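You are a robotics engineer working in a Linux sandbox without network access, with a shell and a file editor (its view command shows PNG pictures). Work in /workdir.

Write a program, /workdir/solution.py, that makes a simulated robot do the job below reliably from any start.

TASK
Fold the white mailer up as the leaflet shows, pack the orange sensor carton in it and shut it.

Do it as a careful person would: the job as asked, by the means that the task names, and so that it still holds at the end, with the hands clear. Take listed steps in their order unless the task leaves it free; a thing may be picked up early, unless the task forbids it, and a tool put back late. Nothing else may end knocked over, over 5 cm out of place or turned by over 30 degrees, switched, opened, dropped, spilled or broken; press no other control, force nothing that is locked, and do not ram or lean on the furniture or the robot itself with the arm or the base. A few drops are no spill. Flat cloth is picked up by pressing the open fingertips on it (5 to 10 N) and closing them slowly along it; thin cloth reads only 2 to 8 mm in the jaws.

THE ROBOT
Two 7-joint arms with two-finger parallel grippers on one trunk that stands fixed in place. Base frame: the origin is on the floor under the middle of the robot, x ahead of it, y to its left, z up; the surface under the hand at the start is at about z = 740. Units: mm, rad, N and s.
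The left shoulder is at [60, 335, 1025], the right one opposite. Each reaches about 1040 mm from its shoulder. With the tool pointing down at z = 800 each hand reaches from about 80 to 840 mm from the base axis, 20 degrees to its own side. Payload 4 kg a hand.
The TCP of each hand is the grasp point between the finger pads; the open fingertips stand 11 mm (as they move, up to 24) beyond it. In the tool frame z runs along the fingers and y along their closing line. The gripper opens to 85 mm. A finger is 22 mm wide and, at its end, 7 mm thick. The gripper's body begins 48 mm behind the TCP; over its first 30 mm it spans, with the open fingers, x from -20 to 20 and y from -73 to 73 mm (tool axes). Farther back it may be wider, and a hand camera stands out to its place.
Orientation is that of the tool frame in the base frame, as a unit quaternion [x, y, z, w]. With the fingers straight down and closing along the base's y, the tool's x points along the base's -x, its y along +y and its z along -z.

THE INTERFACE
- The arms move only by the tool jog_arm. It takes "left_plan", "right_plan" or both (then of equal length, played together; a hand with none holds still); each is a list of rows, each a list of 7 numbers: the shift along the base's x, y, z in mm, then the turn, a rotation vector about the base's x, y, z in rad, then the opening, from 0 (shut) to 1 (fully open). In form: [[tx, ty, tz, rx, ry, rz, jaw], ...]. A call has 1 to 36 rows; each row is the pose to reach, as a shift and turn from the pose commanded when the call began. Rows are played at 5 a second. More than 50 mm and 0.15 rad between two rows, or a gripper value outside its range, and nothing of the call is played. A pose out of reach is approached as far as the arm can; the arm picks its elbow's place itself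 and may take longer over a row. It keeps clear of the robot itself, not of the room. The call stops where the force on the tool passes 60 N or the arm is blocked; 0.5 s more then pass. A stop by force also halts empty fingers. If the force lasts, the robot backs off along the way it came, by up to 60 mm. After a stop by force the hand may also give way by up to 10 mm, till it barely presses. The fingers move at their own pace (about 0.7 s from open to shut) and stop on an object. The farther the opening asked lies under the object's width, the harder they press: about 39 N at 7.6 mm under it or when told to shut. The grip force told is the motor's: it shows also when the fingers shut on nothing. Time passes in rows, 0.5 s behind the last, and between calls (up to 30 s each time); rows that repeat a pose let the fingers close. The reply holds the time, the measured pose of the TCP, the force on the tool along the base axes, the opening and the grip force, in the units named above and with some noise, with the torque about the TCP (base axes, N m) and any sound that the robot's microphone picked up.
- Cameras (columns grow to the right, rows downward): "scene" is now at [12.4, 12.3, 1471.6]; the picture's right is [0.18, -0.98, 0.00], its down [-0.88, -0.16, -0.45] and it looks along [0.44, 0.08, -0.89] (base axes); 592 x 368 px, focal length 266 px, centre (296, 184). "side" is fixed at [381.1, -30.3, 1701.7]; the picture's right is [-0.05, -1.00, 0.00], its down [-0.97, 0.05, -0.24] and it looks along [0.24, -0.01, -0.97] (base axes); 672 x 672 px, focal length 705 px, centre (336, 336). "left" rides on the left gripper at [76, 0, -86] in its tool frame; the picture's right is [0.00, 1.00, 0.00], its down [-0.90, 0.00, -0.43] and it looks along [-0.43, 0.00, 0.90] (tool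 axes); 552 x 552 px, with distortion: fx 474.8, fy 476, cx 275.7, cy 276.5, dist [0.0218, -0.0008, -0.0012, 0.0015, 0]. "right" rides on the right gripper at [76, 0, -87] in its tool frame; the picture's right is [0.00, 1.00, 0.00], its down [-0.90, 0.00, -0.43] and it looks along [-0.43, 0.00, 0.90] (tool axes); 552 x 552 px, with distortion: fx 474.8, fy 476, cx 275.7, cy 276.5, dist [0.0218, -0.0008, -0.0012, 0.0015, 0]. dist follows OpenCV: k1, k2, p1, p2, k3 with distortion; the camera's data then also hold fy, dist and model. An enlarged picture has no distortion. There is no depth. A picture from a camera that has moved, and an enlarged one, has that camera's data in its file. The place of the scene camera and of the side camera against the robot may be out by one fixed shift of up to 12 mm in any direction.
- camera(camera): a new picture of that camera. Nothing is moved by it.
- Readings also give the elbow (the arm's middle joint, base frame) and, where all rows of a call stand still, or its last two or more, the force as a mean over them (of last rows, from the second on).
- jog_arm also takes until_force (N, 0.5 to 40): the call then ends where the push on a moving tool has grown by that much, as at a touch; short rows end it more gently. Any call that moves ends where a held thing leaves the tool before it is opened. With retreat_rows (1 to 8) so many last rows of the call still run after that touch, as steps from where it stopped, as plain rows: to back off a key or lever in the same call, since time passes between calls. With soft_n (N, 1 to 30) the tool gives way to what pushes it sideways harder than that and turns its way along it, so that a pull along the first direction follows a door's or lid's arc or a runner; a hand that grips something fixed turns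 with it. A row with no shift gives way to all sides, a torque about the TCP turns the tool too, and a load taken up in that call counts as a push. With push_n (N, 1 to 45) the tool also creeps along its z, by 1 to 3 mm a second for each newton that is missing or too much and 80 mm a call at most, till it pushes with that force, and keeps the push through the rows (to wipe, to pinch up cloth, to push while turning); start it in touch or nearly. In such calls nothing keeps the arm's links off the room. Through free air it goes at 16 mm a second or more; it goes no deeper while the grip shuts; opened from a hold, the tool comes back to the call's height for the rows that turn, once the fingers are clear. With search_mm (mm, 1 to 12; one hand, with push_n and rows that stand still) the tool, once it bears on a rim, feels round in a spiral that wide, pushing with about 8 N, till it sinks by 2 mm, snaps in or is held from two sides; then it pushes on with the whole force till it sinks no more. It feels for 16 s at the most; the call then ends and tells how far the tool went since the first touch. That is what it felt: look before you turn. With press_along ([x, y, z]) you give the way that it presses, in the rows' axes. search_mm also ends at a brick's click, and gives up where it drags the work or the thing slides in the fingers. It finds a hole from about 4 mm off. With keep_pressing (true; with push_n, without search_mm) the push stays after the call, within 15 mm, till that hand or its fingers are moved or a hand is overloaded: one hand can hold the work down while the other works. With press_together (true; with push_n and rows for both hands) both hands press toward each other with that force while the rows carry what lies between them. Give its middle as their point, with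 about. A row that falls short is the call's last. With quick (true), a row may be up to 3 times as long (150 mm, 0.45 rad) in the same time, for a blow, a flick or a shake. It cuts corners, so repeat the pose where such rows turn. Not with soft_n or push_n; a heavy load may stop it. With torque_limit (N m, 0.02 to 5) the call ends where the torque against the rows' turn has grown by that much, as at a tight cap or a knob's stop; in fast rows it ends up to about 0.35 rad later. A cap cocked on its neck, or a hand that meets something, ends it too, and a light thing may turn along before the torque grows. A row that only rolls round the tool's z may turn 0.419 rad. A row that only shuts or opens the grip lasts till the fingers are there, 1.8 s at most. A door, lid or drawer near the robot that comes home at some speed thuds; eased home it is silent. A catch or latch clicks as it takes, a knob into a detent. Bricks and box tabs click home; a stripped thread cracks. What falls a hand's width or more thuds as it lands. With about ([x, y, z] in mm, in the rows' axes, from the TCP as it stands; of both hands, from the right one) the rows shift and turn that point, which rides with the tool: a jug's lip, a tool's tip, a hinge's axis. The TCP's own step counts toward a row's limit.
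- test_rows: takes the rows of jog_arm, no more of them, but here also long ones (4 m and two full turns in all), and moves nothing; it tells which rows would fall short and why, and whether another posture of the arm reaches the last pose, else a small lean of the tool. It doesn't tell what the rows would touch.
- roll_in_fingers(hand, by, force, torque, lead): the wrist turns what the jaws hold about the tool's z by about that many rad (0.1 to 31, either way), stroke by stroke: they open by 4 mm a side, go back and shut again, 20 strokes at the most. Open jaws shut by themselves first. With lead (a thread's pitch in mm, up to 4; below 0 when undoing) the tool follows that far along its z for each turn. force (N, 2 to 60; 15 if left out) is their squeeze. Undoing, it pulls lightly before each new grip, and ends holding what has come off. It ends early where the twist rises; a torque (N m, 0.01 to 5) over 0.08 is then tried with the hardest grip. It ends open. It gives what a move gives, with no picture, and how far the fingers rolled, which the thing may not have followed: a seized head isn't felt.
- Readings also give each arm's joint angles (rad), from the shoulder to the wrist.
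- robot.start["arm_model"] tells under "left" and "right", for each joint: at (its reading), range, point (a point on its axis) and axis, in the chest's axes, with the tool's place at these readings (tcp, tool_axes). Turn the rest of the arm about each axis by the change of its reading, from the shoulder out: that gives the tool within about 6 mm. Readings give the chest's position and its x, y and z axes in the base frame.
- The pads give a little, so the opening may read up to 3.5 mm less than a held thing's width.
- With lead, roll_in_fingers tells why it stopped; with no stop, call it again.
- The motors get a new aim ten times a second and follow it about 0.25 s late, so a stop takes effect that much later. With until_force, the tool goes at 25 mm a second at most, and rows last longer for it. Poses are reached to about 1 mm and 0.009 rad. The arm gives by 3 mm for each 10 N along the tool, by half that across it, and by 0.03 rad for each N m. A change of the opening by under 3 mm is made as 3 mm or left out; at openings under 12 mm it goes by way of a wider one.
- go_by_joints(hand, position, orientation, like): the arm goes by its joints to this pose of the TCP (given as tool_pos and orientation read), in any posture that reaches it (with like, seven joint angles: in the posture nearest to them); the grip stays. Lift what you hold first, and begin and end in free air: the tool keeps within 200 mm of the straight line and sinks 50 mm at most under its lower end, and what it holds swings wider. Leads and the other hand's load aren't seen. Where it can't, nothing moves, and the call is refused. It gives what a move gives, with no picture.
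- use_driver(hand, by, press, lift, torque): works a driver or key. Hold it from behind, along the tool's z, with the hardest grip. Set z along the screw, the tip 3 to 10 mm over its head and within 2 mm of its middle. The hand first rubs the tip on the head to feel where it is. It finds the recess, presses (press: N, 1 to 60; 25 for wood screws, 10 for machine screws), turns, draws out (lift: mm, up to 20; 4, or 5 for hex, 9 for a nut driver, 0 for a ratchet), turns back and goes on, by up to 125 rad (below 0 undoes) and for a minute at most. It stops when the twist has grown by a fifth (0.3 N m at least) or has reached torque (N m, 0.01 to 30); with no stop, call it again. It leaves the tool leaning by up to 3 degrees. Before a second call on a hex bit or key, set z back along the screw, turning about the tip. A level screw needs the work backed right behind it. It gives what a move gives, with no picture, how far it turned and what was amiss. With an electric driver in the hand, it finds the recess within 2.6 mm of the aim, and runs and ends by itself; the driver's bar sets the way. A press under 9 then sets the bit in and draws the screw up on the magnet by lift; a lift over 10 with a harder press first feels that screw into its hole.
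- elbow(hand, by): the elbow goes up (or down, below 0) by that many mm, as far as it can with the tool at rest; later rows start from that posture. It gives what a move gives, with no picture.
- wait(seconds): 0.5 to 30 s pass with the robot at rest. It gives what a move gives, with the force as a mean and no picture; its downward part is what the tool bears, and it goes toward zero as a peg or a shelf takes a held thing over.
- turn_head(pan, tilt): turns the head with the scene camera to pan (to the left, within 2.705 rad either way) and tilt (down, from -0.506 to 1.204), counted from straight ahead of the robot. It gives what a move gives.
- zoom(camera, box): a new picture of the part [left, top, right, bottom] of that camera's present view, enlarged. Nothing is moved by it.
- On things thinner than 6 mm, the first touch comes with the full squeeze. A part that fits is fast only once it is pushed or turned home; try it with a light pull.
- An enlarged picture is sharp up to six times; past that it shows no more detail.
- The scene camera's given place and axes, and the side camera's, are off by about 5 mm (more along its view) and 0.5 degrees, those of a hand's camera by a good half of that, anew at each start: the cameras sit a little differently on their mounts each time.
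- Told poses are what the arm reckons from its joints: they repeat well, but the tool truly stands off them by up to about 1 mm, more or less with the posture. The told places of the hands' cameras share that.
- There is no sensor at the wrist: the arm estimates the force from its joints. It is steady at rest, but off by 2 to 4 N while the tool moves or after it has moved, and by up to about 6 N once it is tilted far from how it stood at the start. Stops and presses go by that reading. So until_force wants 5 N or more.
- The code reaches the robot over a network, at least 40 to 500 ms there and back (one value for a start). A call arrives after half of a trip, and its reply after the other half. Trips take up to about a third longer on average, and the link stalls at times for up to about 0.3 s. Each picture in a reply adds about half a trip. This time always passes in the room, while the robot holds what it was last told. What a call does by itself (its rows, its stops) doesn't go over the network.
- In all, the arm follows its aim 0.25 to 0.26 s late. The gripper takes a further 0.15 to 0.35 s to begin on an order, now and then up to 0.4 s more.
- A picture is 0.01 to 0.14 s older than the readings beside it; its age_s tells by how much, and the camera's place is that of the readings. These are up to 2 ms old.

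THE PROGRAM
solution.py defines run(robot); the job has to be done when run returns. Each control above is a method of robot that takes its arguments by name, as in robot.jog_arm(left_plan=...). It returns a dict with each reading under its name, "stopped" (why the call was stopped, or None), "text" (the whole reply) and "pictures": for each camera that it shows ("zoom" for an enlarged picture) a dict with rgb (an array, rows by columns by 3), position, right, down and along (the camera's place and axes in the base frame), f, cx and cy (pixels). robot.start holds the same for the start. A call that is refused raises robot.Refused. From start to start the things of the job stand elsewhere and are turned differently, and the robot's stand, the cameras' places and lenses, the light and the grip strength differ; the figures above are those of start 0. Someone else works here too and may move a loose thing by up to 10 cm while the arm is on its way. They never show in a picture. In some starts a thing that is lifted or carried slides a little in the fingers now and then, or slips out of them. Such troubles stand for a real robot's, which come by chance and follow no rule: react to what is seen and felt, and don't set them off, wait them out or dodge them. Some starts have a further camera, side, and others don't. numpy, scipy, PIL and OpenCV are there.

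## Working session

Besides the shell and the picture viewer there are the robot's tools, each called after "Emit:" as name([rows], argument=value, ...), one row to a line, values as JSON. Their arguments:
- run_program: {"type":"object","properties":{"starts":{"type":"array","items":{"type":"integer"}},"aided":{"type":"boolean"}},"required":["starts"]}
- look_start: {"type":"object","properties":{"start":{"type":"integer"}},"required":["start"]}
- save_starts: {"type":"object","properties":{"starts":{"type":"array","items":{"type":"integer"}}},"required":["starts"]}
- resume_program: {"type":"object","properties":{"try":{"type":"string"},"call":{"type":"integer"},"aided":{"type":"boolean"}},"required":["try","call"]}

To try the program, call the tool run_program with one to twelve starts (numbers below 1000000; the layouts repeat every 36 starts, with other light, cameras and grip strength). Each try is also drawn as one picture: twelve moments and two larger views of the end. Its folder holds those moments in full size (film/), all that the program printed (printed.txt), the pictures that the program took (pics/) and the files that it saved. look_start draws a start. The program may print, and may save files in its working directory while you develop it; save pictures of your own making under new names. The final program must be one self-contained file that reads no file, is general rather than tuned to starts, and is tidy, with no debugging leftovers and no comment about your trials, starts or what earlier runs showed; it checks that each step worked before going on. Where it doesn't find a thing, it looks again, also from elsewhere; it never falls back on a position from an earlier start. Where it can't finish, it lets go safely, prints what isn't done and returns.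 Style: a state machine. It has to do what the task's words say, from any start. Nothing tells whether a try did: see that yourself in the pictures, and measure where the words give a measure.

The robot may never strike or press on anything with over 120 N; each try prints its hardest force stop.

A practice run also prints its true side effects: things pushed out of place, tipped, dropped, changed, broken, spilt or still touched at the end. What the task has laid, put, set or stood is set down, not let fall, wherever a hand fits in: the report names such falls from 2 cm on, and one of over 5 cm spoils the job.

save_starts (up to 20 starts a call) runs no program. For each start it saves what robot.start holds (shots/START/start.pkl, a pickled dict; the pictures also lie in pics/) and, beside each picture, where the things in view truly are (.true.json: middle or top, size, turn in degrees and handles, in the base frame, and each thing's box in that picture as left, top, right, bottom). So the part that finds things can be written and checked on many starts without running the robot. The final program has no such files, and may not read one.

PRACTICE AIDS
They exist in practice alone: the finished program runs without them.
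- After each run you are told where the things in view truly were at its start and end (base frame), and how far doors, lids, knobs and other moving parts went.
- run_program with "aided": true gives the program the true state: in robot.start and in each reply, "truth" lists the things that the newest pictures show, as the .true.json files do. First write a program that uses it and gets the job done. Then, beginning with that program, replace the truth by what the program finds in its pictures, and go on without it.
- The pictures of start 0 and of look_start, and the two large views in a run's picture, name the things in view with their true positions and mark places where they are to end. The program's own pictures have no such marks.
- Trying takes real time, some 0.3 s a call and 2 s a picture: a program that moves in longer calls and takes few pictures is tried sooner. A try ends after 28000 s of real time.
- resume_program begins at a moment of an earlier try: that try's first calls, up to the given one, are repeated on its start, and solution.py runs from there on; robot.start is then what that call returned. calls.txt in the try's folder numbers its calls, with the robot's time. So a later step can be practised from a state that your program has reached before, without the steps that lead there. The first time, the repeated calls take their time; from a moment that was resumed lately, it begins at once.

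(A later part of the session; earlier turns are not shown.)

```bash
cd /workdir && cat src/h_job.py
```

```text
# ---------------------------------------------------------------- the job

class State(Enum):
    WITHDRAW = "take the hands clear"
    SURVEY = "find the mailer and the carton"
    INSPECT = "see how the mailer stands"
    PARK = "put the carton out of the way"
    LIFT = "lift a flap"
    STEER = "slide the mailer into reach"
    SWING = "raise the back wall"
    CREASE = "crease a wall till it stands"
    FOLD_EARS = "fold the ears in"
    RAISE_SIDE = "raise a side wall"
    LOCK_SIDE = "roll a side wall over into its slot"
    PACK = "pack the carton"
    BEND_FLAPS = "bend the wings and the tuck flap"
    SHUT = "shut the lid"


MOST_TRIES = 5
WALL = {-1: "front", 1: "back"}
LID_CHAIN = ["back", "lid", "tuck"]
WINGS = [("wing", s) for s in SIDES]


def ears(side):
    return [(f"{name} ear", side) for name in WALL.values()]


def side_chain(side):
    return [(name, side) for name in ("outer", "ridge", "inner")]


def locked_side(side):
    return dict(zip(ears(side) + side_chain(side), (89.5, 89.5, 89.5, 92, 87)))


class Job:
    """Each state is a method. The next state is always the first whose result is not to be seen on the mailer."""

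    def __init__(self, robot):
        self.body = Body(robot)
        self.eyes = Eyes(self.body)
        self.mailer = self.carton = self.planner = self.stations = self.first_flap = self.from_busy = None
        self.holder = self.carrier = self.unsure = None
        self.hands_out, self.cramped, self.packed, self.lid_home = True, False, False, False
        self.tries = Counter()

    def pending(self):
        """The states that remain, each with the part that it is about."""
        if self.hands_out:
            yield State.WITHDRAW, ()
        if self.stations is None:
            yield State.SURVEY, ()
            return
        if self.unsure is not None:
            yield State.INSPECT, ()
        mailer = self.mailer
        if self.lid_home and mailer["lid"] > 85:
            return
        if self.open_sides() and self.planner.parked_room(self.carton, self.from_busy) < 5:
            yield State.PARK, ()
        ears_in = [ear for side in SIDES for ear in ears(side) if mailer[ear] > 65]
        slack_walls = [wall for wall in (1, -1)
                       if not ears_in and mailer[WALL[wall]] < (81 if self.tries[State.CREASE, (wall,)] else 86)]
        station = 0 if slack_walls else 1
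        if mailer.frame.offset(self.stations[station]) > (8 if self.cramped else 30):
            if not self.grips():
                yield State.LIFT, (self.first_flap,)
            yield State.STEER, (station,)
        if mailer["front"] < 25:
            yield State.LIFT, ("front",)
        if mailer["back"] < 50:
            if sum(mailer[name] for name in LID_CHAIN) < 30:
                yield State.LIFT, ("tuck",)
            yield State.SWING, ()
        yield from ((State.CREASE, (wall,)) for wall in slack_walls)
        flat_sides = [side for side in self.open_sides() if mailer["outer", side] < 30]
        yield from ((State.FOLD_EARS, (side,)) for side in flat_sides if not set(ears(side)) <= set(ears_in))
        yield from ((State.RAISE_SIDE, (side,)) for side in flat_sides)
        yield from ((State.LOCK_SIDE, (side,)) for side in self.open_sides())
        if not self.packed:
            yield State.PACK, ()
        if not self.tries[State.SHUT, ()] and (min(mailer[wing] for wing in WINGS) < 80 or mailer["tuck"] < 35):
            yield State.BEND_FLAPS, ()
        yield State.SHUT, ()

    def enter(self, state, part):
        if state not in (State.WITHDRAW, State.INSPECT):
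            self.hands_out, self.unsure = True, {}
        getattr(self, state.name.lower())(*part)
        if state in (State.WITHDRAW, State.INSPECT):
            del self.tries[state, part]

    # ------------------------------------------------------------ means

    def open_sides(self):
        """The sides whose wall doesn't stand, or whose tab has not been heard to click home."""
        return [side for earlier, side in enumerate((RIGHT, LEFT))
                if self.mailer["outer", side] < 75 or self.body.clicks <= earlier]

    def grips(self):
        """The flaps that stand up far enough to steer the mailer by."""
        names = ["front", "tuck"] if self.mailer["back"] < 5 else ["front"]
        return [name for name in names if self.mailer[name] > 33]

    def room(self, carrying=False):
        """A function that tells how far balls are from the things on the table."""
        if self.planner is None:
            return lambda balls: over_table(balls) - 150
        table, things = self.planner.table, np.pad(self.mailer.cloud(), ((0, 0), (0, 1)))
        standing = things[things[:, 2] > TABLE_Z + 10]
        if not (carrying or self.packed):
            things = np.r_[things, carton_balls(self.carton)]

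        def room(balls):
            rooms = [ball_gap(balls, things), table.room(balls), over_table(balls)]
            if carrying:
                load = vec((*balls[TIP_BALLS, :3].mean(0), CARTON[0] / 2))
                rooms += [ball_gap(load, standing), table.room(load), table.inside[table.cells(load)].min()]
            return min(rooms)

        return room

    def travel(self, side, pose):
        carrying = self.carrier == side
        self.body.travel({side: pose}, self.room(carrying), low=carrying)

    def expect(self, bends):
        """Notes hinges that are about to be bent, so that they are measured afterwards."""
        self.unsure = {name: self.mailer[name] for name in bends} | self.unsure
        self.mailer = self.mailer.bent(bends)

    def look(self, *hinges):
        self.mailer = self.eyes.glance(self.mailer, hinges)

    def poses(self, stance, *keys):
        return [stance.pose(self.mailer.frame, *key) for key in keys]

    def move(self, stance, *keys, step=30):
        self.body.go(stance.side, self.poses(stance, *keys), step)

    def creep(self, stance, *keys, step=8):
        """Moves through the keys, and lets arm and fingers come to rest at each."""
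        for key in keys:
            self.move(stance, key, key, step=step)

    def approach(self, stance, *key):
        self.travel(stance.side, stance.pose(self.mailer.frame, *(key or stance.keys[0])))

    def check_grip(self, side, thickness, what, slack=3.5):
        if not -2 < self.body.width(side) - thickness < slack:
            raise Setback(f"the fingers don't have {what}")

    def choose(self, workers, holders):
        _, worker, holder = self.planner.pair(self.mailer.frame, workers, holders)
        if worker is None:
            raise OutOfReach("the hands can't get at the mailer")
        return worker, holder

    def hold_down(self, holder, force):
        self.approach(holder)
        self.look()
        self.holder = holder.side
        self.move(holder, (12,), (2,), step=25)
        self.body.bear_down(holder.side, force)
        self.look()

    def hold_front_wall(self, holder, depth):
        self.approach(holder)
        self.look()
        self.holder = holder.side
        self.move(holder, (70, 30), (depth, 30), (depth, 12), (depth,), (depth,), step=20)
        self.check_grip(holder.side, CARD, "the front wall")
        self.body.bear_down(holder.side, 22)
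        self.look()

    def gripping(self, side):
        return self.carrier == side or (self.body.holds(side) and self.body.width(side) < 30)

    def let_go(self, side):
        """Eases off, opens if something is between the fingers, and backs out along them."""
        body = self.body
        body.settle(side)
        way = [raised(body.aim[side], 7)]
        if self.gripping(side):
            way += [way[0]._replace(jaw=min(body.width(side) + 25, FULL_OPENING))] * 3
        way += [raised(way[-1], 10)]
        self.carrier = None if self.carrier == side else self.carrier
        with suppress(OutOfReach):  # as far back as the arm goes
            body.go(side, way + [way[-1]._replace(at=way[-1].at - way[-1].axes[:, 2] * 80)])

    def give_up(self):
        """The hands are clear by now, unless that is what failed."""
        for side in filter(self.gripping, SIDES):
            with suppress(Setback):
                self.let_go(side)

    def pick_carton(self, side, camera):
        before = self.carton
        for rise in (70, 230):
            self.travel(side, grasp_pose(before, camera, rise, 70))
            if carton := self.eyes.carton(self.mailer, before, side):
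                break
        self.carton = carton or before
        if rise > 70 or carton.frame.offset(before.frame) > 30:
            raise Setback("the carton is no longer where it was")
        self.body.go(side, [grasp_pose(self.carton, camera, 25, 70)], 20)
        if not self.body.go(side, [grasp_pose(self.carton, camera, 0, 70)], 5, until_force=10):
            raise Setback("the fingers came down on something")
        self.body.go(side, [grasp_pose(self.carton, camera, 0)] * 2)
        self.check_grip(side, self.carton.size[1], "the carton")
        self.carrier = side
        self.body.go(side, [grasp_pose(self.carton, camera, 15)])
        self.check_grip(side, self.carton.size[1], "the carton")

    def put_carton(self, side, camera, place, floor=0):
        """Sets the carried carton down from just above its place."""
        width = place.size[1]
        self.check_grip(side, width, "the carton any more")
        self.body.go(side, [grasp_pose(place, camera, floor + 7)], 12)
        self.body.go(side, [grasp_pose(place, camera, floor)], 4)
        self.check_grip(side, width, "the carton any more")
        self.body.go(side, [grasp_pose(place, camera, rise, width + 8) for rise in (floor, floor, floor + 57)], 15)
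        self.carton, self.carrier = place, None

    def drag_up(self, name, lifter, dwell):
        """Breaks a flat flap's crease: the fingers push against its edge and take it up by friction."""
        flap, body = FLAPS[name], self.body
        self.approach(lifter)
        self.move(lifter, (flap.length + 5, 0, 8))
        self.move(lifter, (flap.length + 4, 0), step=5)
        idle, depth = body.read(lifter.side, "ft_force"), 7
        self.expect({name: 45 + dwell})
        for angle in (0, 0, 0, 4, 7):
            self.move(lifter, (flap.length - depth, angle), step=5)
            push = (body.read(lifter.side, "ft_force") - idle) @ self.mailer.frame.turn @ flap.out
            depth = min(depth + np.clip((0.94 * flap.push - push) * 0.6, 0, 5), 22)
        arc = [(flap.length - depth * np.interp(angle, (30, 60, 90), (1, 0.8, 0.6)), angle) for angle in range(10, 91, 5)]
        self.move(lifter, *arc, step=6)
        body.wait(dwell)
        self.move(lifter, (flap.length + 15, 90), step=8)

    def fold_ear(self, wall, side):
        folder, ear = ear_folder(wall, side), (f"{WALL[wall]} ear", side)
        self.approach(folder, 150, 96, 12, 30)
        self.move(folder, (150, 96, 12), (114, 96), (114, 80), step=20)
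        self.expect({ear: 90, WALL[wall]: self.mailer[WALL[wall]]})
        self.move(folder, (114, 50), (111, 35), (102, 27, 35, 1), (94, 25, 38, 3), (85, 27, 36, 4), step=8)
        self.move(folder, (78, 29, 30, 4), (70, 31, 24, 4), (62, 33, 21, 4), step=6)
        self.move(folder, (57, 42, 11, 4), *[(57, 48, 4, 4)] * 2, step=6)
        self.move(folder, (57, 40, 13, 4), (60, 33, 20, 4), (72, 27, 27, 4), (90, 26), (150, 26), step=8)

    def pinch_wing(self, side):
        """Sweeps a wing round and pinches it flat against the lid, which the hand then holds."""
        folder = wing_folder(side)
        self.approach(folder)
        self.move(folder, (106, 75), step=20)
        self.expect({("wing", side): 103, "lid": 0})
        self.move(folder, (106, 50), (102, 36), (92, 29), (77, 26), step=8)
        self.move(folder, (66, 27, 27), (54, 33, 21), step=6)
        self.move(folder, (49, 42, 11), (49, 48, 4), (49, 48, 4), step=6)
        self.check_grip(side, 2 * CARD + 1, "the wing and the lid")

    def free_wing(self, side):
        self.move(wing_folder(side), (49, 40, 15), (52, 33, 23), (64, 27, 30), (82, 26, 34), (150, 26, 34), step=12)

    # ------------------------------------------------------------ states

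    def withdraw(self):
        body = self.body
        if self.carrier is not None and body.holds(self.carrier):
            body.settle(self.carrier)
            aim = body.aim[self.carrier]
            body.go(self.carrier, [raised(aim, TABLE_Z + 30 - aim.at[2])], 8, until_force=8)
        for side in sorted(SIDES, key=lambda s: s == self.holder):
            if self.planner and (self.gripping(side) or self.room()(hand_balls(body.pose(side))) < 12):
                self.let_go(side)
        self.holder = None
        body.travel({side: rest_pose(side) for side in SIDES}, self.room())
        self.hands_out = False

    def survey(self):
        body, eyes = self.body, self.eyes
        self.planner = None
        self.mailer, self.carton = eyes.things()
        self.planner = Planner(body.arms, Table(eyes.view(eyes.TABLE), self.mailer, self.carton))
        middle = self.mailer.frame.to_base(PIVOT)
        side, hand_views = LEFT if middle[1] > 0 else RIGHT, []
        for camera in (-EY, EX, EY):
            self.travel(side, self.planner.viewpoint(side, middle, camera, 60, 205))
            hand_views.append(eyes.hand_view(side))
        self.withdraw()
        self.mailer = eyes.calibrate(self.mailer, side, hand_views)
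        self.carton = eyes.carton(self.mailer, self.carton) or self.carton
        self.planner = planner = Planner(body.arms, Table(eyes.view(eyes.TABLE), self.mailer, self.carton))
        first = planner.wall_station()
        second = planner.side_station(first)
        self.first_flap = planner.first_flap(self.mailer, first)
        self.from_busy = planner.busy_area(self.mailer, self.first_flap, first, second)
        self.stations = first, second

    def inspect(self):
        """The head and a hand look in turn until one is sure. Only from the side does a lid show that it is ajar."""
        doubts = self.tries[State.INSPECT, ()] - 1
        side = self.eyes.hand if self.lid_home or doubts % 2 else None
        if side:
            self.hands_out = True
            self.travel(side, self.planner.viewpoint(side, self.mailer.frame.origin, -side * EY, 170, 250 + 15 * doubts))
        self.mailer = self.eyes.mailer(self.mailer, self.unsure, side, 0.7 - 0.03 * doubts - 0.1 * self.lid_home)
        for locked in set(SIDES) - set(self.open_sides()):
            self.mailer = self.mailer.bent(locked_side(locked))
        if not self.packed and (carton := self.eyes.carton(self.mailer, self.carton)):
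            inside = np.abs(self.mailer.frame.from_base(carton.frame.origin)[:2]) < (40, 30)
            self.carton, self.packed = carton, inside.all() and not self.open_sides()
        self.unsure = None

    def park(self):
        place = self.planner.parking(self.carton, self.from_busy)
        _, side, camera = self.planner.grasp([self.carton, place])
        self.pick_carton(side, camera)
        self.travel(side, grasp_pose(place, camera, 15))
        self.put_carton(side, camera, place)

    def lift(self, name):
        worker, holder = self.choose(*lift_stances(name))
        self.hold_down(holder, 35)
        self.drag_up(name, worker, dwell=5)

    def steer(self, station):
        carton = None if self.packed else self.carton
        steering = self.planner.steering(self.mailer, self.grips(), self.stations[station], carton)
        if steering is None:
            raise Setback("no hand can steer the mailer")
        name, pincher, frames = steering
        length, bend, foot = FLAPS[name].length, self.mailer[name], 19

        def astride(angle, z, spare=0):
            """The fingers at the flap's foot and at its edge, when it stands at this angle."""
            return (length + foot) / 2 * cosd(angle), z, (length - foot) * abs(cosd(angle)) + PINCH + spare

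        angles, low = np.arange(bend, 85, 13), foot * sind(bend) + 1.5
        self.approach(pincher, *astride(bend, low + 70, 26))
        self.look()
        self.expect({name: max(bend, 47)})
        self.move(pincher, astride(bend, low, 26), step=20)
        self.creep(pincher, *[astride(angle, low) for angle in angles], (0, low), (0, low))
        self.check_grip(pincher.side, CARD, "the flap", 7)
        high = self.body.pose(pincher.side).at[2] - pincher.pose(frames[0], 0, 0).at[2] + 1
        self.move(pincher, (0, high))
        self.body.go(pincher.side, [pincher.pose(frame, 0, high) for frame in frames[1:]], 20)
        self.mailer, self.cramped = self.mailer.moved(frames[-1]), False
        self.creep(pincher, *[astride(angle, high) for angle in angles[::-1]], astride(bend, high, 26))
        self.move(pincher, astride(bend, high + 70, 26))

    def swing(self):
        swinger, holder = self.choose(*swing_stances())
        self.hold_down(holder, 30)
        start = max(self.mailer["back"], 0)
        self.approach(swinger, start, 70, 85, 18)
        self.move(swinger, (start, 70, 40, 18), (start, 70, 18, 18), (start, 20, 18, -8), (start, 10, 18, -2),
                  (start,), (start,), step=10)
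        self.check_grip(swinger.side, CARD, "the tuck flap")
        self.expect({"back": 78, "lid": 9, "tuck": -3, "front": self.mailer["front"]})
        with suppress(OutOfReach):  # creasing makes up for a swing that ends early
            self.move(swinger, *[(angle,) for angle in range(5, 156, 5) if angle > start], step=14)
        self.body.wait(6)
        _, y, z = self.mailer.frame.from_base(self.body.pose(swinger.side).at)
        self.move(swinger, *[(angle,) for angle in range(145, 84, -15) if angle < deg(np.arctan2(z - 42, y - 51.5))])
        self.move(swinger, *[(85, 50)] * 3, (85, 50, 70))

    def crease(self, wall):
        """Card springs back, so a wall is folded far over and held there."""
        def on_wall(angle):
            return 51.5 + 44 * cosd(angle) + 1.5 * sind(angle), 1.5 + 44 * sind(angle) - 1.5 * cosd(angle)

        pusher, holder = self.choose(*push_stances(wall))
        self.hold_down(holder, 30)
        outside = (wall * self.mailer.frame.from_base(self.mailer.cloud())[:, 1]).max() + 40
        high, farthest = pusher.keys[0][1], 159 - wall + 2 * self.tries[State.CREASE, (wall,)]
        start = min(self.mailer[WALL[wall]], 60)
        self.approach(pusher, outside, high)
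        self.move(pusher, (outside, min(on_wall(start)[1], 34)))
        self.expect({name: self.mailer[name] for name in ["front"] + LID_CHAIN})
        self.expect({WALL[wall]: 91} | {(f"{WALL[wall]} ear", side): -20 for side in SIDES})
        self.move(pusher, *map(on_wall, np.linspace(start, 135, 8)), step=10)
        self.move(pusher, *map(on_wall, (145, 152, 157, farthest)), step=3)
        self.body.wait(11)
        self.move(pusher, *map(on_wall, (150, 135, 120, 105, 90)), step=15)
        self.move(pusher, (outside, 45), (outside, high))

    def fold_ears(self, side):
        self.hold_down(floor_holder(-side), 25)
        for wall in WALL:
            if self.mailer[f"{WALL[wall]} ear", side] < 65:
                self.fold_ear(wall, side)

    def raise_side(self, side):
        def on_arc(angle, opening=PINCH, depth=20, out=0):
            return 59.5 * cosd(angle) - 58.5 + out, 1.5 + 59.5 * sind(angle) + depth, opening

        name = ("inner", side)
        self.hold_down(floor_holder(-side), 28)
        if roll(self.mailer, side) < 25:
            self.drag_up(name, lifter(name, side), dwell=0.5)
        fingers, start = pincher(name, side, -side, vec(0, -12, 0)), max(self.mailer["outer", side], 0)
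        self.approach(fingers, *on_arc(start, 78, 85, 27))
        self.move(fingers, on_arc(start, 78, 45, 27), on_arc(start, 78, 9, 27), on_arc(start, 50, 12, 11),
                  on_arc(start, 24, 20, -8), on_arc(start, 10, 20, -3), *[on_arc(start, PINCH, 20, -0.5)] * 2, step=10)
        self.check_grip(side, CARD, "the side wall")
        self.expect({("outer", side): 46, ("ridge", side): 0, name: 27})
        self.move(fingers, *[on_arc(angle) for angle in range(10, 91, 10) if angle > start], step=8)
        self.body.wait(3)
        self.move(fingers, on_arc(70), on_arc(50), *[on_arc(50, 44, 20, 8)] * 3, on_arc(50, 44, 75, 8))

    def lock_side(self, side):
        presser, roller = ridge_presser(side), wall_roller(side)
        self.hold_front_wall(wall_holder(-side), 32)
        if roll(self.mailer, side) < 60:
            self.approach(presser)
            self.move(presser, (185, 84), (125, 84), (100, 68), (88, 67))
            self.expect(dict(zip(side_chain(side), (52, 55, 27))))
            self.creep(presser, (85, 63), (81, 58), (78, 53), (78, 48))
            self.body.wait(6)
            self.move(presser, (82, 58), (95, 70), (140, 90), (170, 130), step=12)
        high = np.interp(roll(self.mailer, side), (82, 110), (76, 63))
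        unlocked = {name: self.mailer[name] for name in side_chain(side)}
        self.approach(roller)
        self.move(roller, (160, 62))
        self.expect({name: locked_side(side)[name] for name in unlocked})
        self.move(roller, (125, high - 2), (100, high + 2), (80, high), (65, high / 2 + 30), (58, 56), (58, 45), step=8)
        self.creep(roller, (58, 44, 53), (57, 43, 45), (56, 42, 38), (56, 26, 38), (61, 22, 30), (71, 21, 20),
                   (77, 22, 14), (80, 24, 10, 0), (86, 24, 10, 0), (86, 22, 14), (86, 12, 14))
        self.move(roller, (83, 15, 14), (70, 22, 30), (70, 22, 30), (70, 90, 30))
        self.approach(presser, 82, 95)
        self.move(presser, (82, 64))
        self.move(presser, (82, 48), step=4)
        self.move(presser, (82, 110))
        if side in self.open_sides():
            self.expect(unlocked)
            raise Setback("the tab did not click home")
        self.unsure = {("outer", side): unlocked["outer", side]}

    def pack(self):
        nearer = LEFT if self.mailer.frame.from_base(self.carton.frame.origin)[0] < 0 else RIGHT
        room, side, camera = self.planner.grasp([self.carton], [nearer])
        if room < 0:
            _, side, camera = self.planner.grasp([self.carton])
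        self.hold_front_wall(wall_holder(-side, 51, 58), 45)
        frame = self.mailer.frame

        def place(x, y):
            return self.carton._replace(frame=Frame(*frame.to_base((side * x, y, 0))[:2], frame.yaw))

        self.pick_carton(side, camera)
        self.travel(side, grasp_pose(place(170, -45), side, 15))
        self.check_grip(side, self.carton.size[1], "the carton any more")
        self.expect({"lid": -2, "tuck": -11})
        self.body.go(side, [grasp_pose(place(x, -45), side, 72) for x in (170, 10)])
        self.body.go(side, [grasp_pose(place(10, -1), side, 68)], 12)
        self.put_carton(side, side, place(10, -1), CARD)
        self.body.go(side, [grasp_pose(place(10, -50), side, rise, self.carton.size[1] + 8) for rise in (70, 100)], 15)

    def bend_flaps(self):
        first = min(SIDES, key=lambda side: self.mailer["wing", side] > 40)
        if self.mailer["wing", first] > 40:
            self.hold_front_wall(wall_holder(-first), 32)
            self.pinch_wing(first)
            self.let_go(-first)
            self.pinch_wing(-first)
        else:
            fingers = wing_folder(first)
            self.approach(fingers, 160, 25, 54)
            self.look("lid")
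            self.move(fingers, (52, 25, 54), (52, 44, 15), *[(52, 50, PINCH)] * 2, step=15)
            self.check_grip(first, CARD, "the lid")
            self.pinch_wing(-first)
            self.move(fingers, *[(52, 32, 40)] * 3, (150, 32, 40), step=20)
            self.pinch_wing(first)
        self.holder = first
        self.free_wing(-first)
        bender = tuck_bender(-first)
        self.approach(bender)
        self.expect({"tuck": 52})
        arc = [on_tuck(0, angle, 36)[1:] + (3.5 * cosd(min(angle, 90)), 0) for angle in (0, 15, 30, 45, 60, 75, 90, 108)]
        self.move(bender, (90, 188), arc[0])
        self.move(bender, *arc, step=6)
        self.move(bender, arc[-2], arc[-3], (25, 225), step=15)
        self.free_wing(first)

    def shut(self):
        """The tuck flap is bent well under while the lid comes down, so that it slips in behind the front wall."""
        shutter = lid_shutter(RIGHT)
        self.hold_down(ridge_holder(LEFT), 25)
        start = self.mailer["lid"]
        way = [on_tuck(max(lid, min(start + 3 * i - 5, 58)), tuck, 28)[1:] + (3.5, 0) for i, (lid, tuck) in enumerate(
            [(-5, 20), (3, 55), (6, 70), (12, 85), (25, 98), (40, 112), (50, 122), (58, 126), (65, 124)])]
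        self.approach(shutter, way[0][0], 220)
        self.move(shutter, way[0])
        self.expect({"back": 91, "lid": 91, "tuck": 89})
        self.creep(shutter, *way[1:])
        self.creep(shutter, (-41, 66), (-44, 63), (-47, 61), (-54, 59, 70), (-56, 56, 70), (-56, 53, 70), step=4)
        self.body.wait(6)
        self.move(shutter, (-56, 64, 70), (-56, 85, 70), *[(-30, 85, 0)] * 3, (-30, 66, 0), step=8)
        self.move(shutter, (-30, 53, 0), step=3)
        self.body.wait(6)
        self.lid_home = fingertips(self.body.pose(shutter.side))[:, 2].max() < TABLE_Z + 59
        self.move(shutter, (-30, 66, 0), step=4)
        self.move(shutter, (-30, 220, 0))
        if not self.lid_home:
            raise Setback("the lid did not go all the way down")


def run(robot):
    job = Job(robot)
    while pending := list(job.pending()):
        state, part = pending[0]
        job.tries[state, part] += 1
        if job.tries[state, part] > MOST_TRIES:
            job.give_up()
            print("Not done:", "; ".join(dict.fromkeys(state.value for state, _ in pending)))
            return
        try:
            job.enter(state, part)
        except Setback as setback:
            print(f"Setback while trying to {state.value}: {setback}")
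            job.cramped |= isinstance(setback, OutOfReach) and not job.packed
    print("The carton is packed and the mailer is shut.")
```

```bash
cd /workdir && cat src/a_base.py src/b_model.py src/f_stance.py
```

```text
"""Folds the white mailer, packs the orange sensor carton in it and shuts it.

Lengths are in mm, hinge angles and leans in degrees, headings in rad.
The mailer's frame has its origin under the middle of its floor, x along its length and y toward the lid.
A side is -1 (left) or +1 (right); it names a hand, and the side of the mailer where that hand works.
"""
import re
from collections import Counter, namedtuple
from contextlib import suppress
from enum import Enum

import cv2
import numpy as np
from numpy import degrees as deg, radians as rad
from scipy.spatial.transform import Rotation

TABLE_Z = 740.0
CARD = 3.0
CARTON = np.array([100.0, 42.0, 28.0])
FULL_OPENING = 85.3
PINCH = CARD  # the opening of fingers that are told to shut on the card
LEFT, RIGHT = -1, 1
SIDES = (LEFT, RIGHT)
HAND = {LEFT: "left", RIGHT: "right"}
EX, EY, EZ = np.eye(3)


class Setback(Exception):
    """A step did not go as meant; the scene has to be looked at again."""


class OutOfReach(Setback):
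    """An arm fell short of a pose."""


# ---------------------------------------------------------------- geometry

def vec(*values):
    return np.array(values, float)


def unit(v):
    v = np.asarray(v, float)
    return v / np.linalg.norm(v, axis=-1, keepdims=True)


def sind(angle):
    return np.sin(rad(angle))


def cosd(angle):
    return np.cos(rad(angle))


def wrap(angle):
    return (angle + np.pi) % (2 * np.pi) - np.pi


def rot(vector):
    return cv2.Rodrigues(np.asarray(vector, float))[0]


def rotvec(matrix):
    return Rotation.from_matrix(matrix).as_rotvec()


def heading(angle):
    return vec(np.cos(angle), np.sin(angle), 0)


def axes(z, x):
    """Tool axes with the fingers along z and the camera on the side of x."""
    z = unit(z)
    x = unit(x - z * (x @ z))
    return np.stack([x, np.cross(z, x), z], 1)


def tip_length(opening):
    """How far the fingertips stand beyond the TCP at this opening."""
    return np.sqrt(57.5 ** 2 - (37 - (FULL_OPENING - opening) / 2) ** 2) - 33


Pose = namedtuple("Pose", "at axes jaw")


class Frame:
    """A place and heading on the table."""

    def __init__(self, x, y, yaw):
        self.place = vec(x, y, yaw)
        self.origin = vec(x, y, TABLE_Z)
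        self.yaw = yaw
        self.turn = rot(EZ * yaw)

    def to_base(self, points):
        return np.asarray(points, float) @ self.turn.T + self.origin

    def from_base(self, points):
        return (points - self.origin) @ self.turn

    def tool(self, tip, along, camera, opening=0, pad=None, jaw=None):
        """The pose that has the fingertips' middle at tip, or the inner edge of the fingertip that lies toward pad.

        jaw is the opening to ask for, where that is not the one that the fingers will have.
        """
        local = axes(along, camera)
        across = 0 if pad is None else np.sign(local[:, 1] @ pad) * opening / 2
        at = self.to_base(np.asarray(tip, float) - local @ vec(0, across, tip_length(opening)))
        if jaw is None:
            jaw = 0 if opening == PINCH else opening
        return Pose(at, self.turn @ local, jaw)

    def offset(self, other):
        """How far the mailer's rim moves from this frame to the other, at the most."""
        return np.linalg.norm(self.origin - other.origin) + 150 * abs(wrap(self.yaw - other.yaw))


# ---------------------------------------------------------------- the mailer

Panel = namedtuple("Panel", "parent hinge axis outline")


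def cut_blank():
    """The panels of the flat blank, each after the one that it hangs on."""
    panels = {}

    def add(name, parent, hinge, axis, outline):
        outline = np.array(outline, float)
        if cv2.contourArea(outline.astype(np.float32), True) < 0:
            outline = outline[::-1]
        panels[name] = Panel(parent, vec(*hinge, CARD / 2), vec(*axis, 0), outline)

    def rect(x0, x1, y0, y1):
        return [(x0, y0), (x1, y0), (x1, y1), (x0, y1)]

    def arc(x, y, radius, start, end):
        return [(x + radius * cosd(a), y + radius * sind(a)) for a in np.linspace(start, end, 6)]

    add("floor", None, (0, 0), (1, 0), rect(-88.3, 88.3, -51.5, 51.5))
    add("front", "floor", (0, -51.5), (-1, 0),
        [(85.8, -106.7), (85.8, -51.5), (-85.8, -51.5), (-85.8, -106.7)] + arc(0, -106.7, 11, 180, 0))
    add("back", "floor", (0, 51.5), (1, 0), rect(-85.8, 85.8, 51.5, 106.5))
    add("lid", "back", (0, 106.5), (1, 0), rect(-77.7, 77.7, 106.5, 206.1))
    add("tuck", "lid", (0, 206.1), (1, 0),
        [(-72.3, 206.1), (72.3, 206.1)] + arc(50.3, 233, 22, 0, 90) + arc(-50.3, 233, 22, 90, 180))
    ear = np.array([(85.8, 54.7), (129.5, 54.7), (132.6, 58), (132.6, 88.7), (108, 103), (85.8, 104.7)])
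    inner = [(150.1, -49), (203.8, -46), (203.8, -9), (206.8, -8), (206.8, 8), (203.8, 9), (203.8, 46), (150.1, 49)]
    wing = [(77.7, 109.5), (85, 110.5), (100, 120), (112, 135), (123.3, 151.5), (123.3, 183.5), (77.7, 199.5)]
    for s in SIDES:
        for name, parent, x, outline in (
                ("front ear", "front", 85, ear * (1, -1)),
                ("back ear", "back", 85, ear),
                ("outer", "floor", 88.3, rect(88.3, 143.2, -53, 53)),
                ("ridge", ("outer", s), 143.2, rect(143.2, 150.1, -50, 50)),
                ("inner", ("ridge", s), 150.1, inner),
                ("wing", "lid", 77, wing)):
            add((name, s), parent, (s * x, 0), (0, -s), np.array(outline) * (s, 1))
    return panels


PANELS = cut_blank()
HINGES = list(PANELS)[1:]
BEND_RANGES = {"front": (0, 120), "back": (0, 120), "lid": (-16, 92), "tuck": (-20, 112), "front ear": (-40, 128),
               "back ear": (-40, 128), "outer": (0, 92), "inner": (0, 184), "wing": (-4, 128)}
CHART_ORIGIN, CHART_SCALE = vec(-215, -115), 2


def chart_panels():
    """A picture of the flat blank that holds each panel's number, and -1 beside it."""
    chart = np.full((380 * CHART_SCALE, 430 * CHART_SCALE), -1, np.int16)
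    for number, panel in enumerate(PANELS.values()):
        corners = ((panel.outline - CHART_ORIGIN) * CHART_SCALE - 0.5) * 16
        cv2.fillPoly(chart, [np.int32(corners)], number, shift=4)
    return chart


CHART = chart_panels()


def panel_at(flat):
    cell = np.clip((flat[..., :2] - CHART_ORIGIN) * CHART_SCALE, 0, vec(*CHART.shape[::-1]) - 1).astype(int)
    return CHART[cell[..., 1], cell[..., 0]]


def sample_rims(step=6.0):
    """Points along all outlines: their panel's number, place, outward direction, and whether the card is cut there."""
    rims = []
    for number, panel in enumerate(PANELS.values()):
        for a, b in zip(panel.outline, np.roll(panel.outline, -1, 0)):
            count = int(round(np.linalg.norm(b - a) / step))
            along = unit(b - a)
            rims += [(number, *(a + (b - a) * (i + 0.5) / count), 0, along[1], -along[0], 0) for i in range(count)]
    rims = np.array(rims)
    places, outward = rims[:, 1:4], rims[:, 4:]
    return rims[:, 0].astype(int), places, outward, panel_at(places + outward) < 0


RIM_PANEL, RIM_PLACE, RIM_OUTWARD, RIM_CUT = sample_rims()
SHEET = vec(*[(x, y, CARD / 2) for x in range(-203, 204, 14) for y in range(-102, 255, 14)])
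SHEET = np.r_[SHEET[panel_at(SHEET) >= 0], RIM_PLACE[::2] - RIM_OUTWARD[::2]]


class Mailer:
    """Where the mailer lies and how far each of its hinges is bent."""

    def __init__(self, frame, bends=None):
        self.frame = frame
        self.bends = {name: 0.0 for name in PANELS} | (bends or {})
        placed = {None: (frame.turn, frame.origin)}
        for name, panel in PANELS.items():
            turn, shift = placed[panel.parent]
            bend = rot(panel.axis * rad(self.bends[name]))
            placed[name] = (turn @ bend, shift + turn @ (panel.hinge - bend @ panel.hinge))
        self.turns = np.array([placed[name][0] for name in PANELS])
        self.shifts = np.array([placed[name][1] for name in PANELS])

    def __getitem__(self, name):
        return self.bends[name]

    def bent(self, bends):
        return Mailer(self.frame, self.bends | bends)

    def moved(self, frame):
        return Mailer(frame, self.bends)

    def place(self, panel, flat):
        """Where points of the flat blank are now; panel holds their panels' numbers."""
        return np.einsum("...ij,...j->...i", self.turns[panel], flat) + self.shifts[panel]

    def cloud(self):
        """Points all over the card."""
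        return self.place(panel_at(SHEET), SHEET)

    def faces(self):
        """The outlines of both faces of every panel."""
        return [self.place(number, np.c_[panel.outline, np.full(len(panel.outline), z)])
                for number, panel in enumerate(PANELS.values()) for z in (0, CARD)]

    def first_hit(self, eye, rays):
        """For each ray, the multiple of it at which it meets the mailer, or infinity."""
        start = np.einsum("pij,pi->pj", self.turns, eye - self.shifts)[:, None]
        along = np.einsum("pij,ni->pnj", self.turns, rays)
        hits = []
        for z in (0, CARD):
            reach = (z - start[..., 2]) / (along[..., 2] + 1e-9)
            on_panel = panel_at(start + along * reach[..., None]) == np.arange(len(PANELS))[:, None]
            hits.append(np.where(on_panel, reach, np.inf).min(0))
        return np.minimum(*hits)




def roll(mailer, side):
    """How far a side's inner wall is turned against its outer wall."""
    return mailer["ridge", side] + mailer["inner", side]
# ---------------------------------------------------------------- hand poses at the mailer

# A stance is one way of putting a hand to a task: pose(frame, *key) gives its poses, keys those worth checking.
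Stance = namedtuple("Stance", "side pose keys")
Flap = namedtuple("Flap", "hinge out length opening push")

FLAPS = {"front": Flap(vec(28, -51.5, 0), -EY, 55.2, 0, 16),
         "tuck": Flap(vec(0, 206.1, 0), EY, 48.9, 0, 16),
         **{("inner", s): Flap(vec(s * 146.8, -3, 0), s * EX, 57, 32, 12) for s in SIDES}}
FINGER_HALF_WIDTH = 11


def inward(side, slope):
    """Fingers that point at the mailer from one side and down by this slope."""
    return vec(-side * cosd(slope), 0, -sind(slope))


def lifter(name, side, camera=1):
    """The side of the upright fingers against a flap's edge, at a radius and angle about its hinge."""
    flap = FLAPS[name]

    def pose(frame, radius, angle, rise=-0.5):
        reach = radius * cosd(angle) + FINGER_HALF_WIDTH
        return frame.tool(flap.hinge + flap.out * reach + EZ * (radius * sind(angle) + rise),
                          -EZ, camera * flap.out, flap.opening)

    return Stance(side, pose, [(flap.length + 5, 0, 70), (flap.length + 5, 0), (flap.length, 90)])


def pincher(name, side, camera, shift=np.zeros(3)):
    """Upright fingers astride a flap, their middle so far out from its hinge."""
    flap = FLAPS[name]

    def pose(frame, out, z, opening=PINCH):
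        return frame.tool(flap.hinge + shift + flap.out * out + EZ * z, -EZ, camera * np.cross(EZ, flap.out), opening)

    return Stance(side, pose, [(18, 85, 70), (18, 18, 70), (0, 20)])


def lid_swinger(side):
    """The pinched tuck flap, on its arc about the back wall's hinge."""
    def pose(frame, angle, opening=PINCH, depth=18, out=0):
        lean = np.clip(angle - 100, 0, 20)
        up = vec(0, -sind(lean), cosd(lean))
        radius = 154.6 + np.interp(angle, (0, 5, 30, 60), (0, 2, 2, 1))
        tip = vec(0, 51.5 + radius * cosd(angle) + out, 1.5 + radius * sind(angle)) + up * depth
        return frame.tool(tip, -up, side * EX, opening)

    return Stance(side, pose, [(0, 70, 85, 18), (0, 70, 18, 18), (30,), (60,), (100,), (130,), (155,)])


def wall_pusher(wall, side):
    """The side of the shut fingers against the outside of the front (-1) or back (+1) wall."""
    along = vec(0, -wall * sind(15), -cosd(15))

    def pose(frame, y, z):
        return frame.tool(vec(side * 28, wall * y, z) + axes(along, wall * EY)[:, 0] * FINGER_HALF_WIDTH,
                          along, wall * EY)

    return Stance(side, pose, [(125, 225 if wall > 0 else 90), (125, 35), (52, 45), (10, 17)])


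def ear_folder(wall, side):
    """Level fingers from the side; y is where the pad of the finger nearer to the mailer's middle is."""
    def pose(frame, x, y, opening=32, rise=0):
        return frame.tool((side * x, wall * y, 25 + rise), inward(side, 19), EZ, opening, pad=-wall * EY)

    return Stance(side, pose, [(150, 96, 12), (114, 96), (57, 48, 4)])


def wing_folder(side):
    """Level fingers from the side at the height of the upright lid; y is where the front finger's pad is."""
    def pose(frame, x, y, opening=32, jaw=None):
        return frame.tool((side * x, y, 117), inward(side, 19), -EZ, opening, pad=-EY, jaw=jaw)

    return Stance(side, pose, [(160, 75), (106, 75), (49, 48, 4)])


def leaning_holders(point, side):
    """Shut fingers on a point of the flat blank, leaning toward their own arm to leave room for the other hand."""
    def stance(swing, camera):
        def pose(frame, rise):
            wrist = heading(rad(swing - side * 90) - frame.yaw)
            return frame.tool(vec(*point, rise + 7 * cosd(50)), -wrist * cosd(50) - EZ * sind(50),
                              camera * side * np.cross(wrist, EZ))
        return Stance(side, pose, [(70,), (0,)])

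    return [stance(swing, camera) for camera in (1, -1) for swing in (0, -35, 35)]


def flap_holder(side):
    """Open fingers on the flat side flap."""
    def pose(frame, rise):
        return frame.tool((side * 170, 0, rise + 7 * cosd(60)), inward(side, 60), EZ, 74)

    return Stance(side, pose, [(70,), (0,)])


def floor_holder(side):
    """Shut fingers on the floor between the standing walls, leaning and coming in well clear of the lid."""
    def pose(frame, rise):
        return frame.tool((side * 22, -9 - 0.3 * rise, rise + 2), inward(side, 82) + EY * 0.21, -EY)

    return Stance(side, pose, [(90,), (0,)])


def wall_holder(side, x=55, slope=77):
    """Fingers astride the standing front wall, leaning toward their own arm."""
    def pose(frame, z, opening=PINCH):
        return frame.tool((side * x, -51.5, z), inward(side, slope), side * EX, opening)

    return Stance(side, pose, [(110, 30), (32,)])


def ridge_holder(side):
    """Open fingers on the ridge of a finished side wall."""
    def pose(frame, rise):
        return frame.tool((side * 95, -5, 56.5 + rise), inward(side, 68), side * EX, 66)

    return Stance(side, pose, [(70,), (0,)])


def ridge_presser(side):
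    """The flat end of the shut fingers across a side wall's ridge."""
    def pose(frame, x, z):
        return frame.tool((side * x, -10, z), vec(0, 0.21, -1), side * EX)

    return Stance(side, pose, [(185, 130), (78, 48)])


def wall_roller(side):
    """Upright fingers that take a side wall between them; x is where the inner finger's pad is."""
    def pose(frame, x, z, opening=62, jaw=None):
        return frame.tool((side * x, -12, z), -EZ, -EY, opening, pad=-side * EX, jaw=jaw)

    return Stance(side, pose, [(160, 125), (160, 62), (56, 26, 38)])


def on_tuck(lid, tuck, radius):
    """Where a fingertip is that touches the outside of the tuck flap, with the back wall upright."""
    return vec(0, 51.5 - 99.6 * sind(lid) - radius * sind(lid + tuck) + 5 * cosd(lid + tuck),
               53 + 99.6 * cosd(lid) + radius * cosd(lid + tuck) + 5 * sind(lid + tuck))


def tuck_bender(side):
    """The shut fingers' tips, upright."""
    def pose(frame, y, z):
        return frame.tool((0, y, z), -EZ, side * EX)

    return Stance(side, pose, [(90, 235), (15, 145)])


def lid_shutter(side):
    """Upright open fingers: the front one guides the tuck flap, the rear one presses the lid; y is the front pad's."""
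    def pose(frame, y, z, opening=62):
        return frame.tool((0, y, z), -EZ, side * EX, opening, pad=-EY)

    return Stance(side, pose, [(60, 190), (-56, 53, 70)])


def lift_stances(name):
    """The lifters and holders among which to choose for the front wall or the tuck flap."""
    point = {"front": (28, 24), "tuck": (0, 140)}[name]
    return ([lifter(name, side, camera) for camera in (1, -1) for side in SIDES],
            [stance for side in SIDES for stance in leaning_holders(point, side)])


def swing_stances():
    return [lid_swinger(side) for side in SIDES], [flap_holder(side) for side in SIDES]


def push_stances(wall):
    return [wall_pusher(wall, side) for side in SIDES], [flap_holder(side) for side in SIDES]


def side_stances(side):
    """What one hand has to reach once the front and back walls stand."""
    return [ear_folder(1, side), ear_folder(-1, side), wing_folder(side), lifter(("inner", side), side),
            floor_holder(side)]


def grasp_pose(carton, camera, rise, jaw=None):
    """Upright fingers across the carton, their tips half way down its sides."""
    tip = EZ * (carton.size[2] - 13 + rise)
    return carton.frame.tool(tip, -EZ, camera * EX, carton.size[1], jaw=jaw or carton.size[1] - 5)
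```

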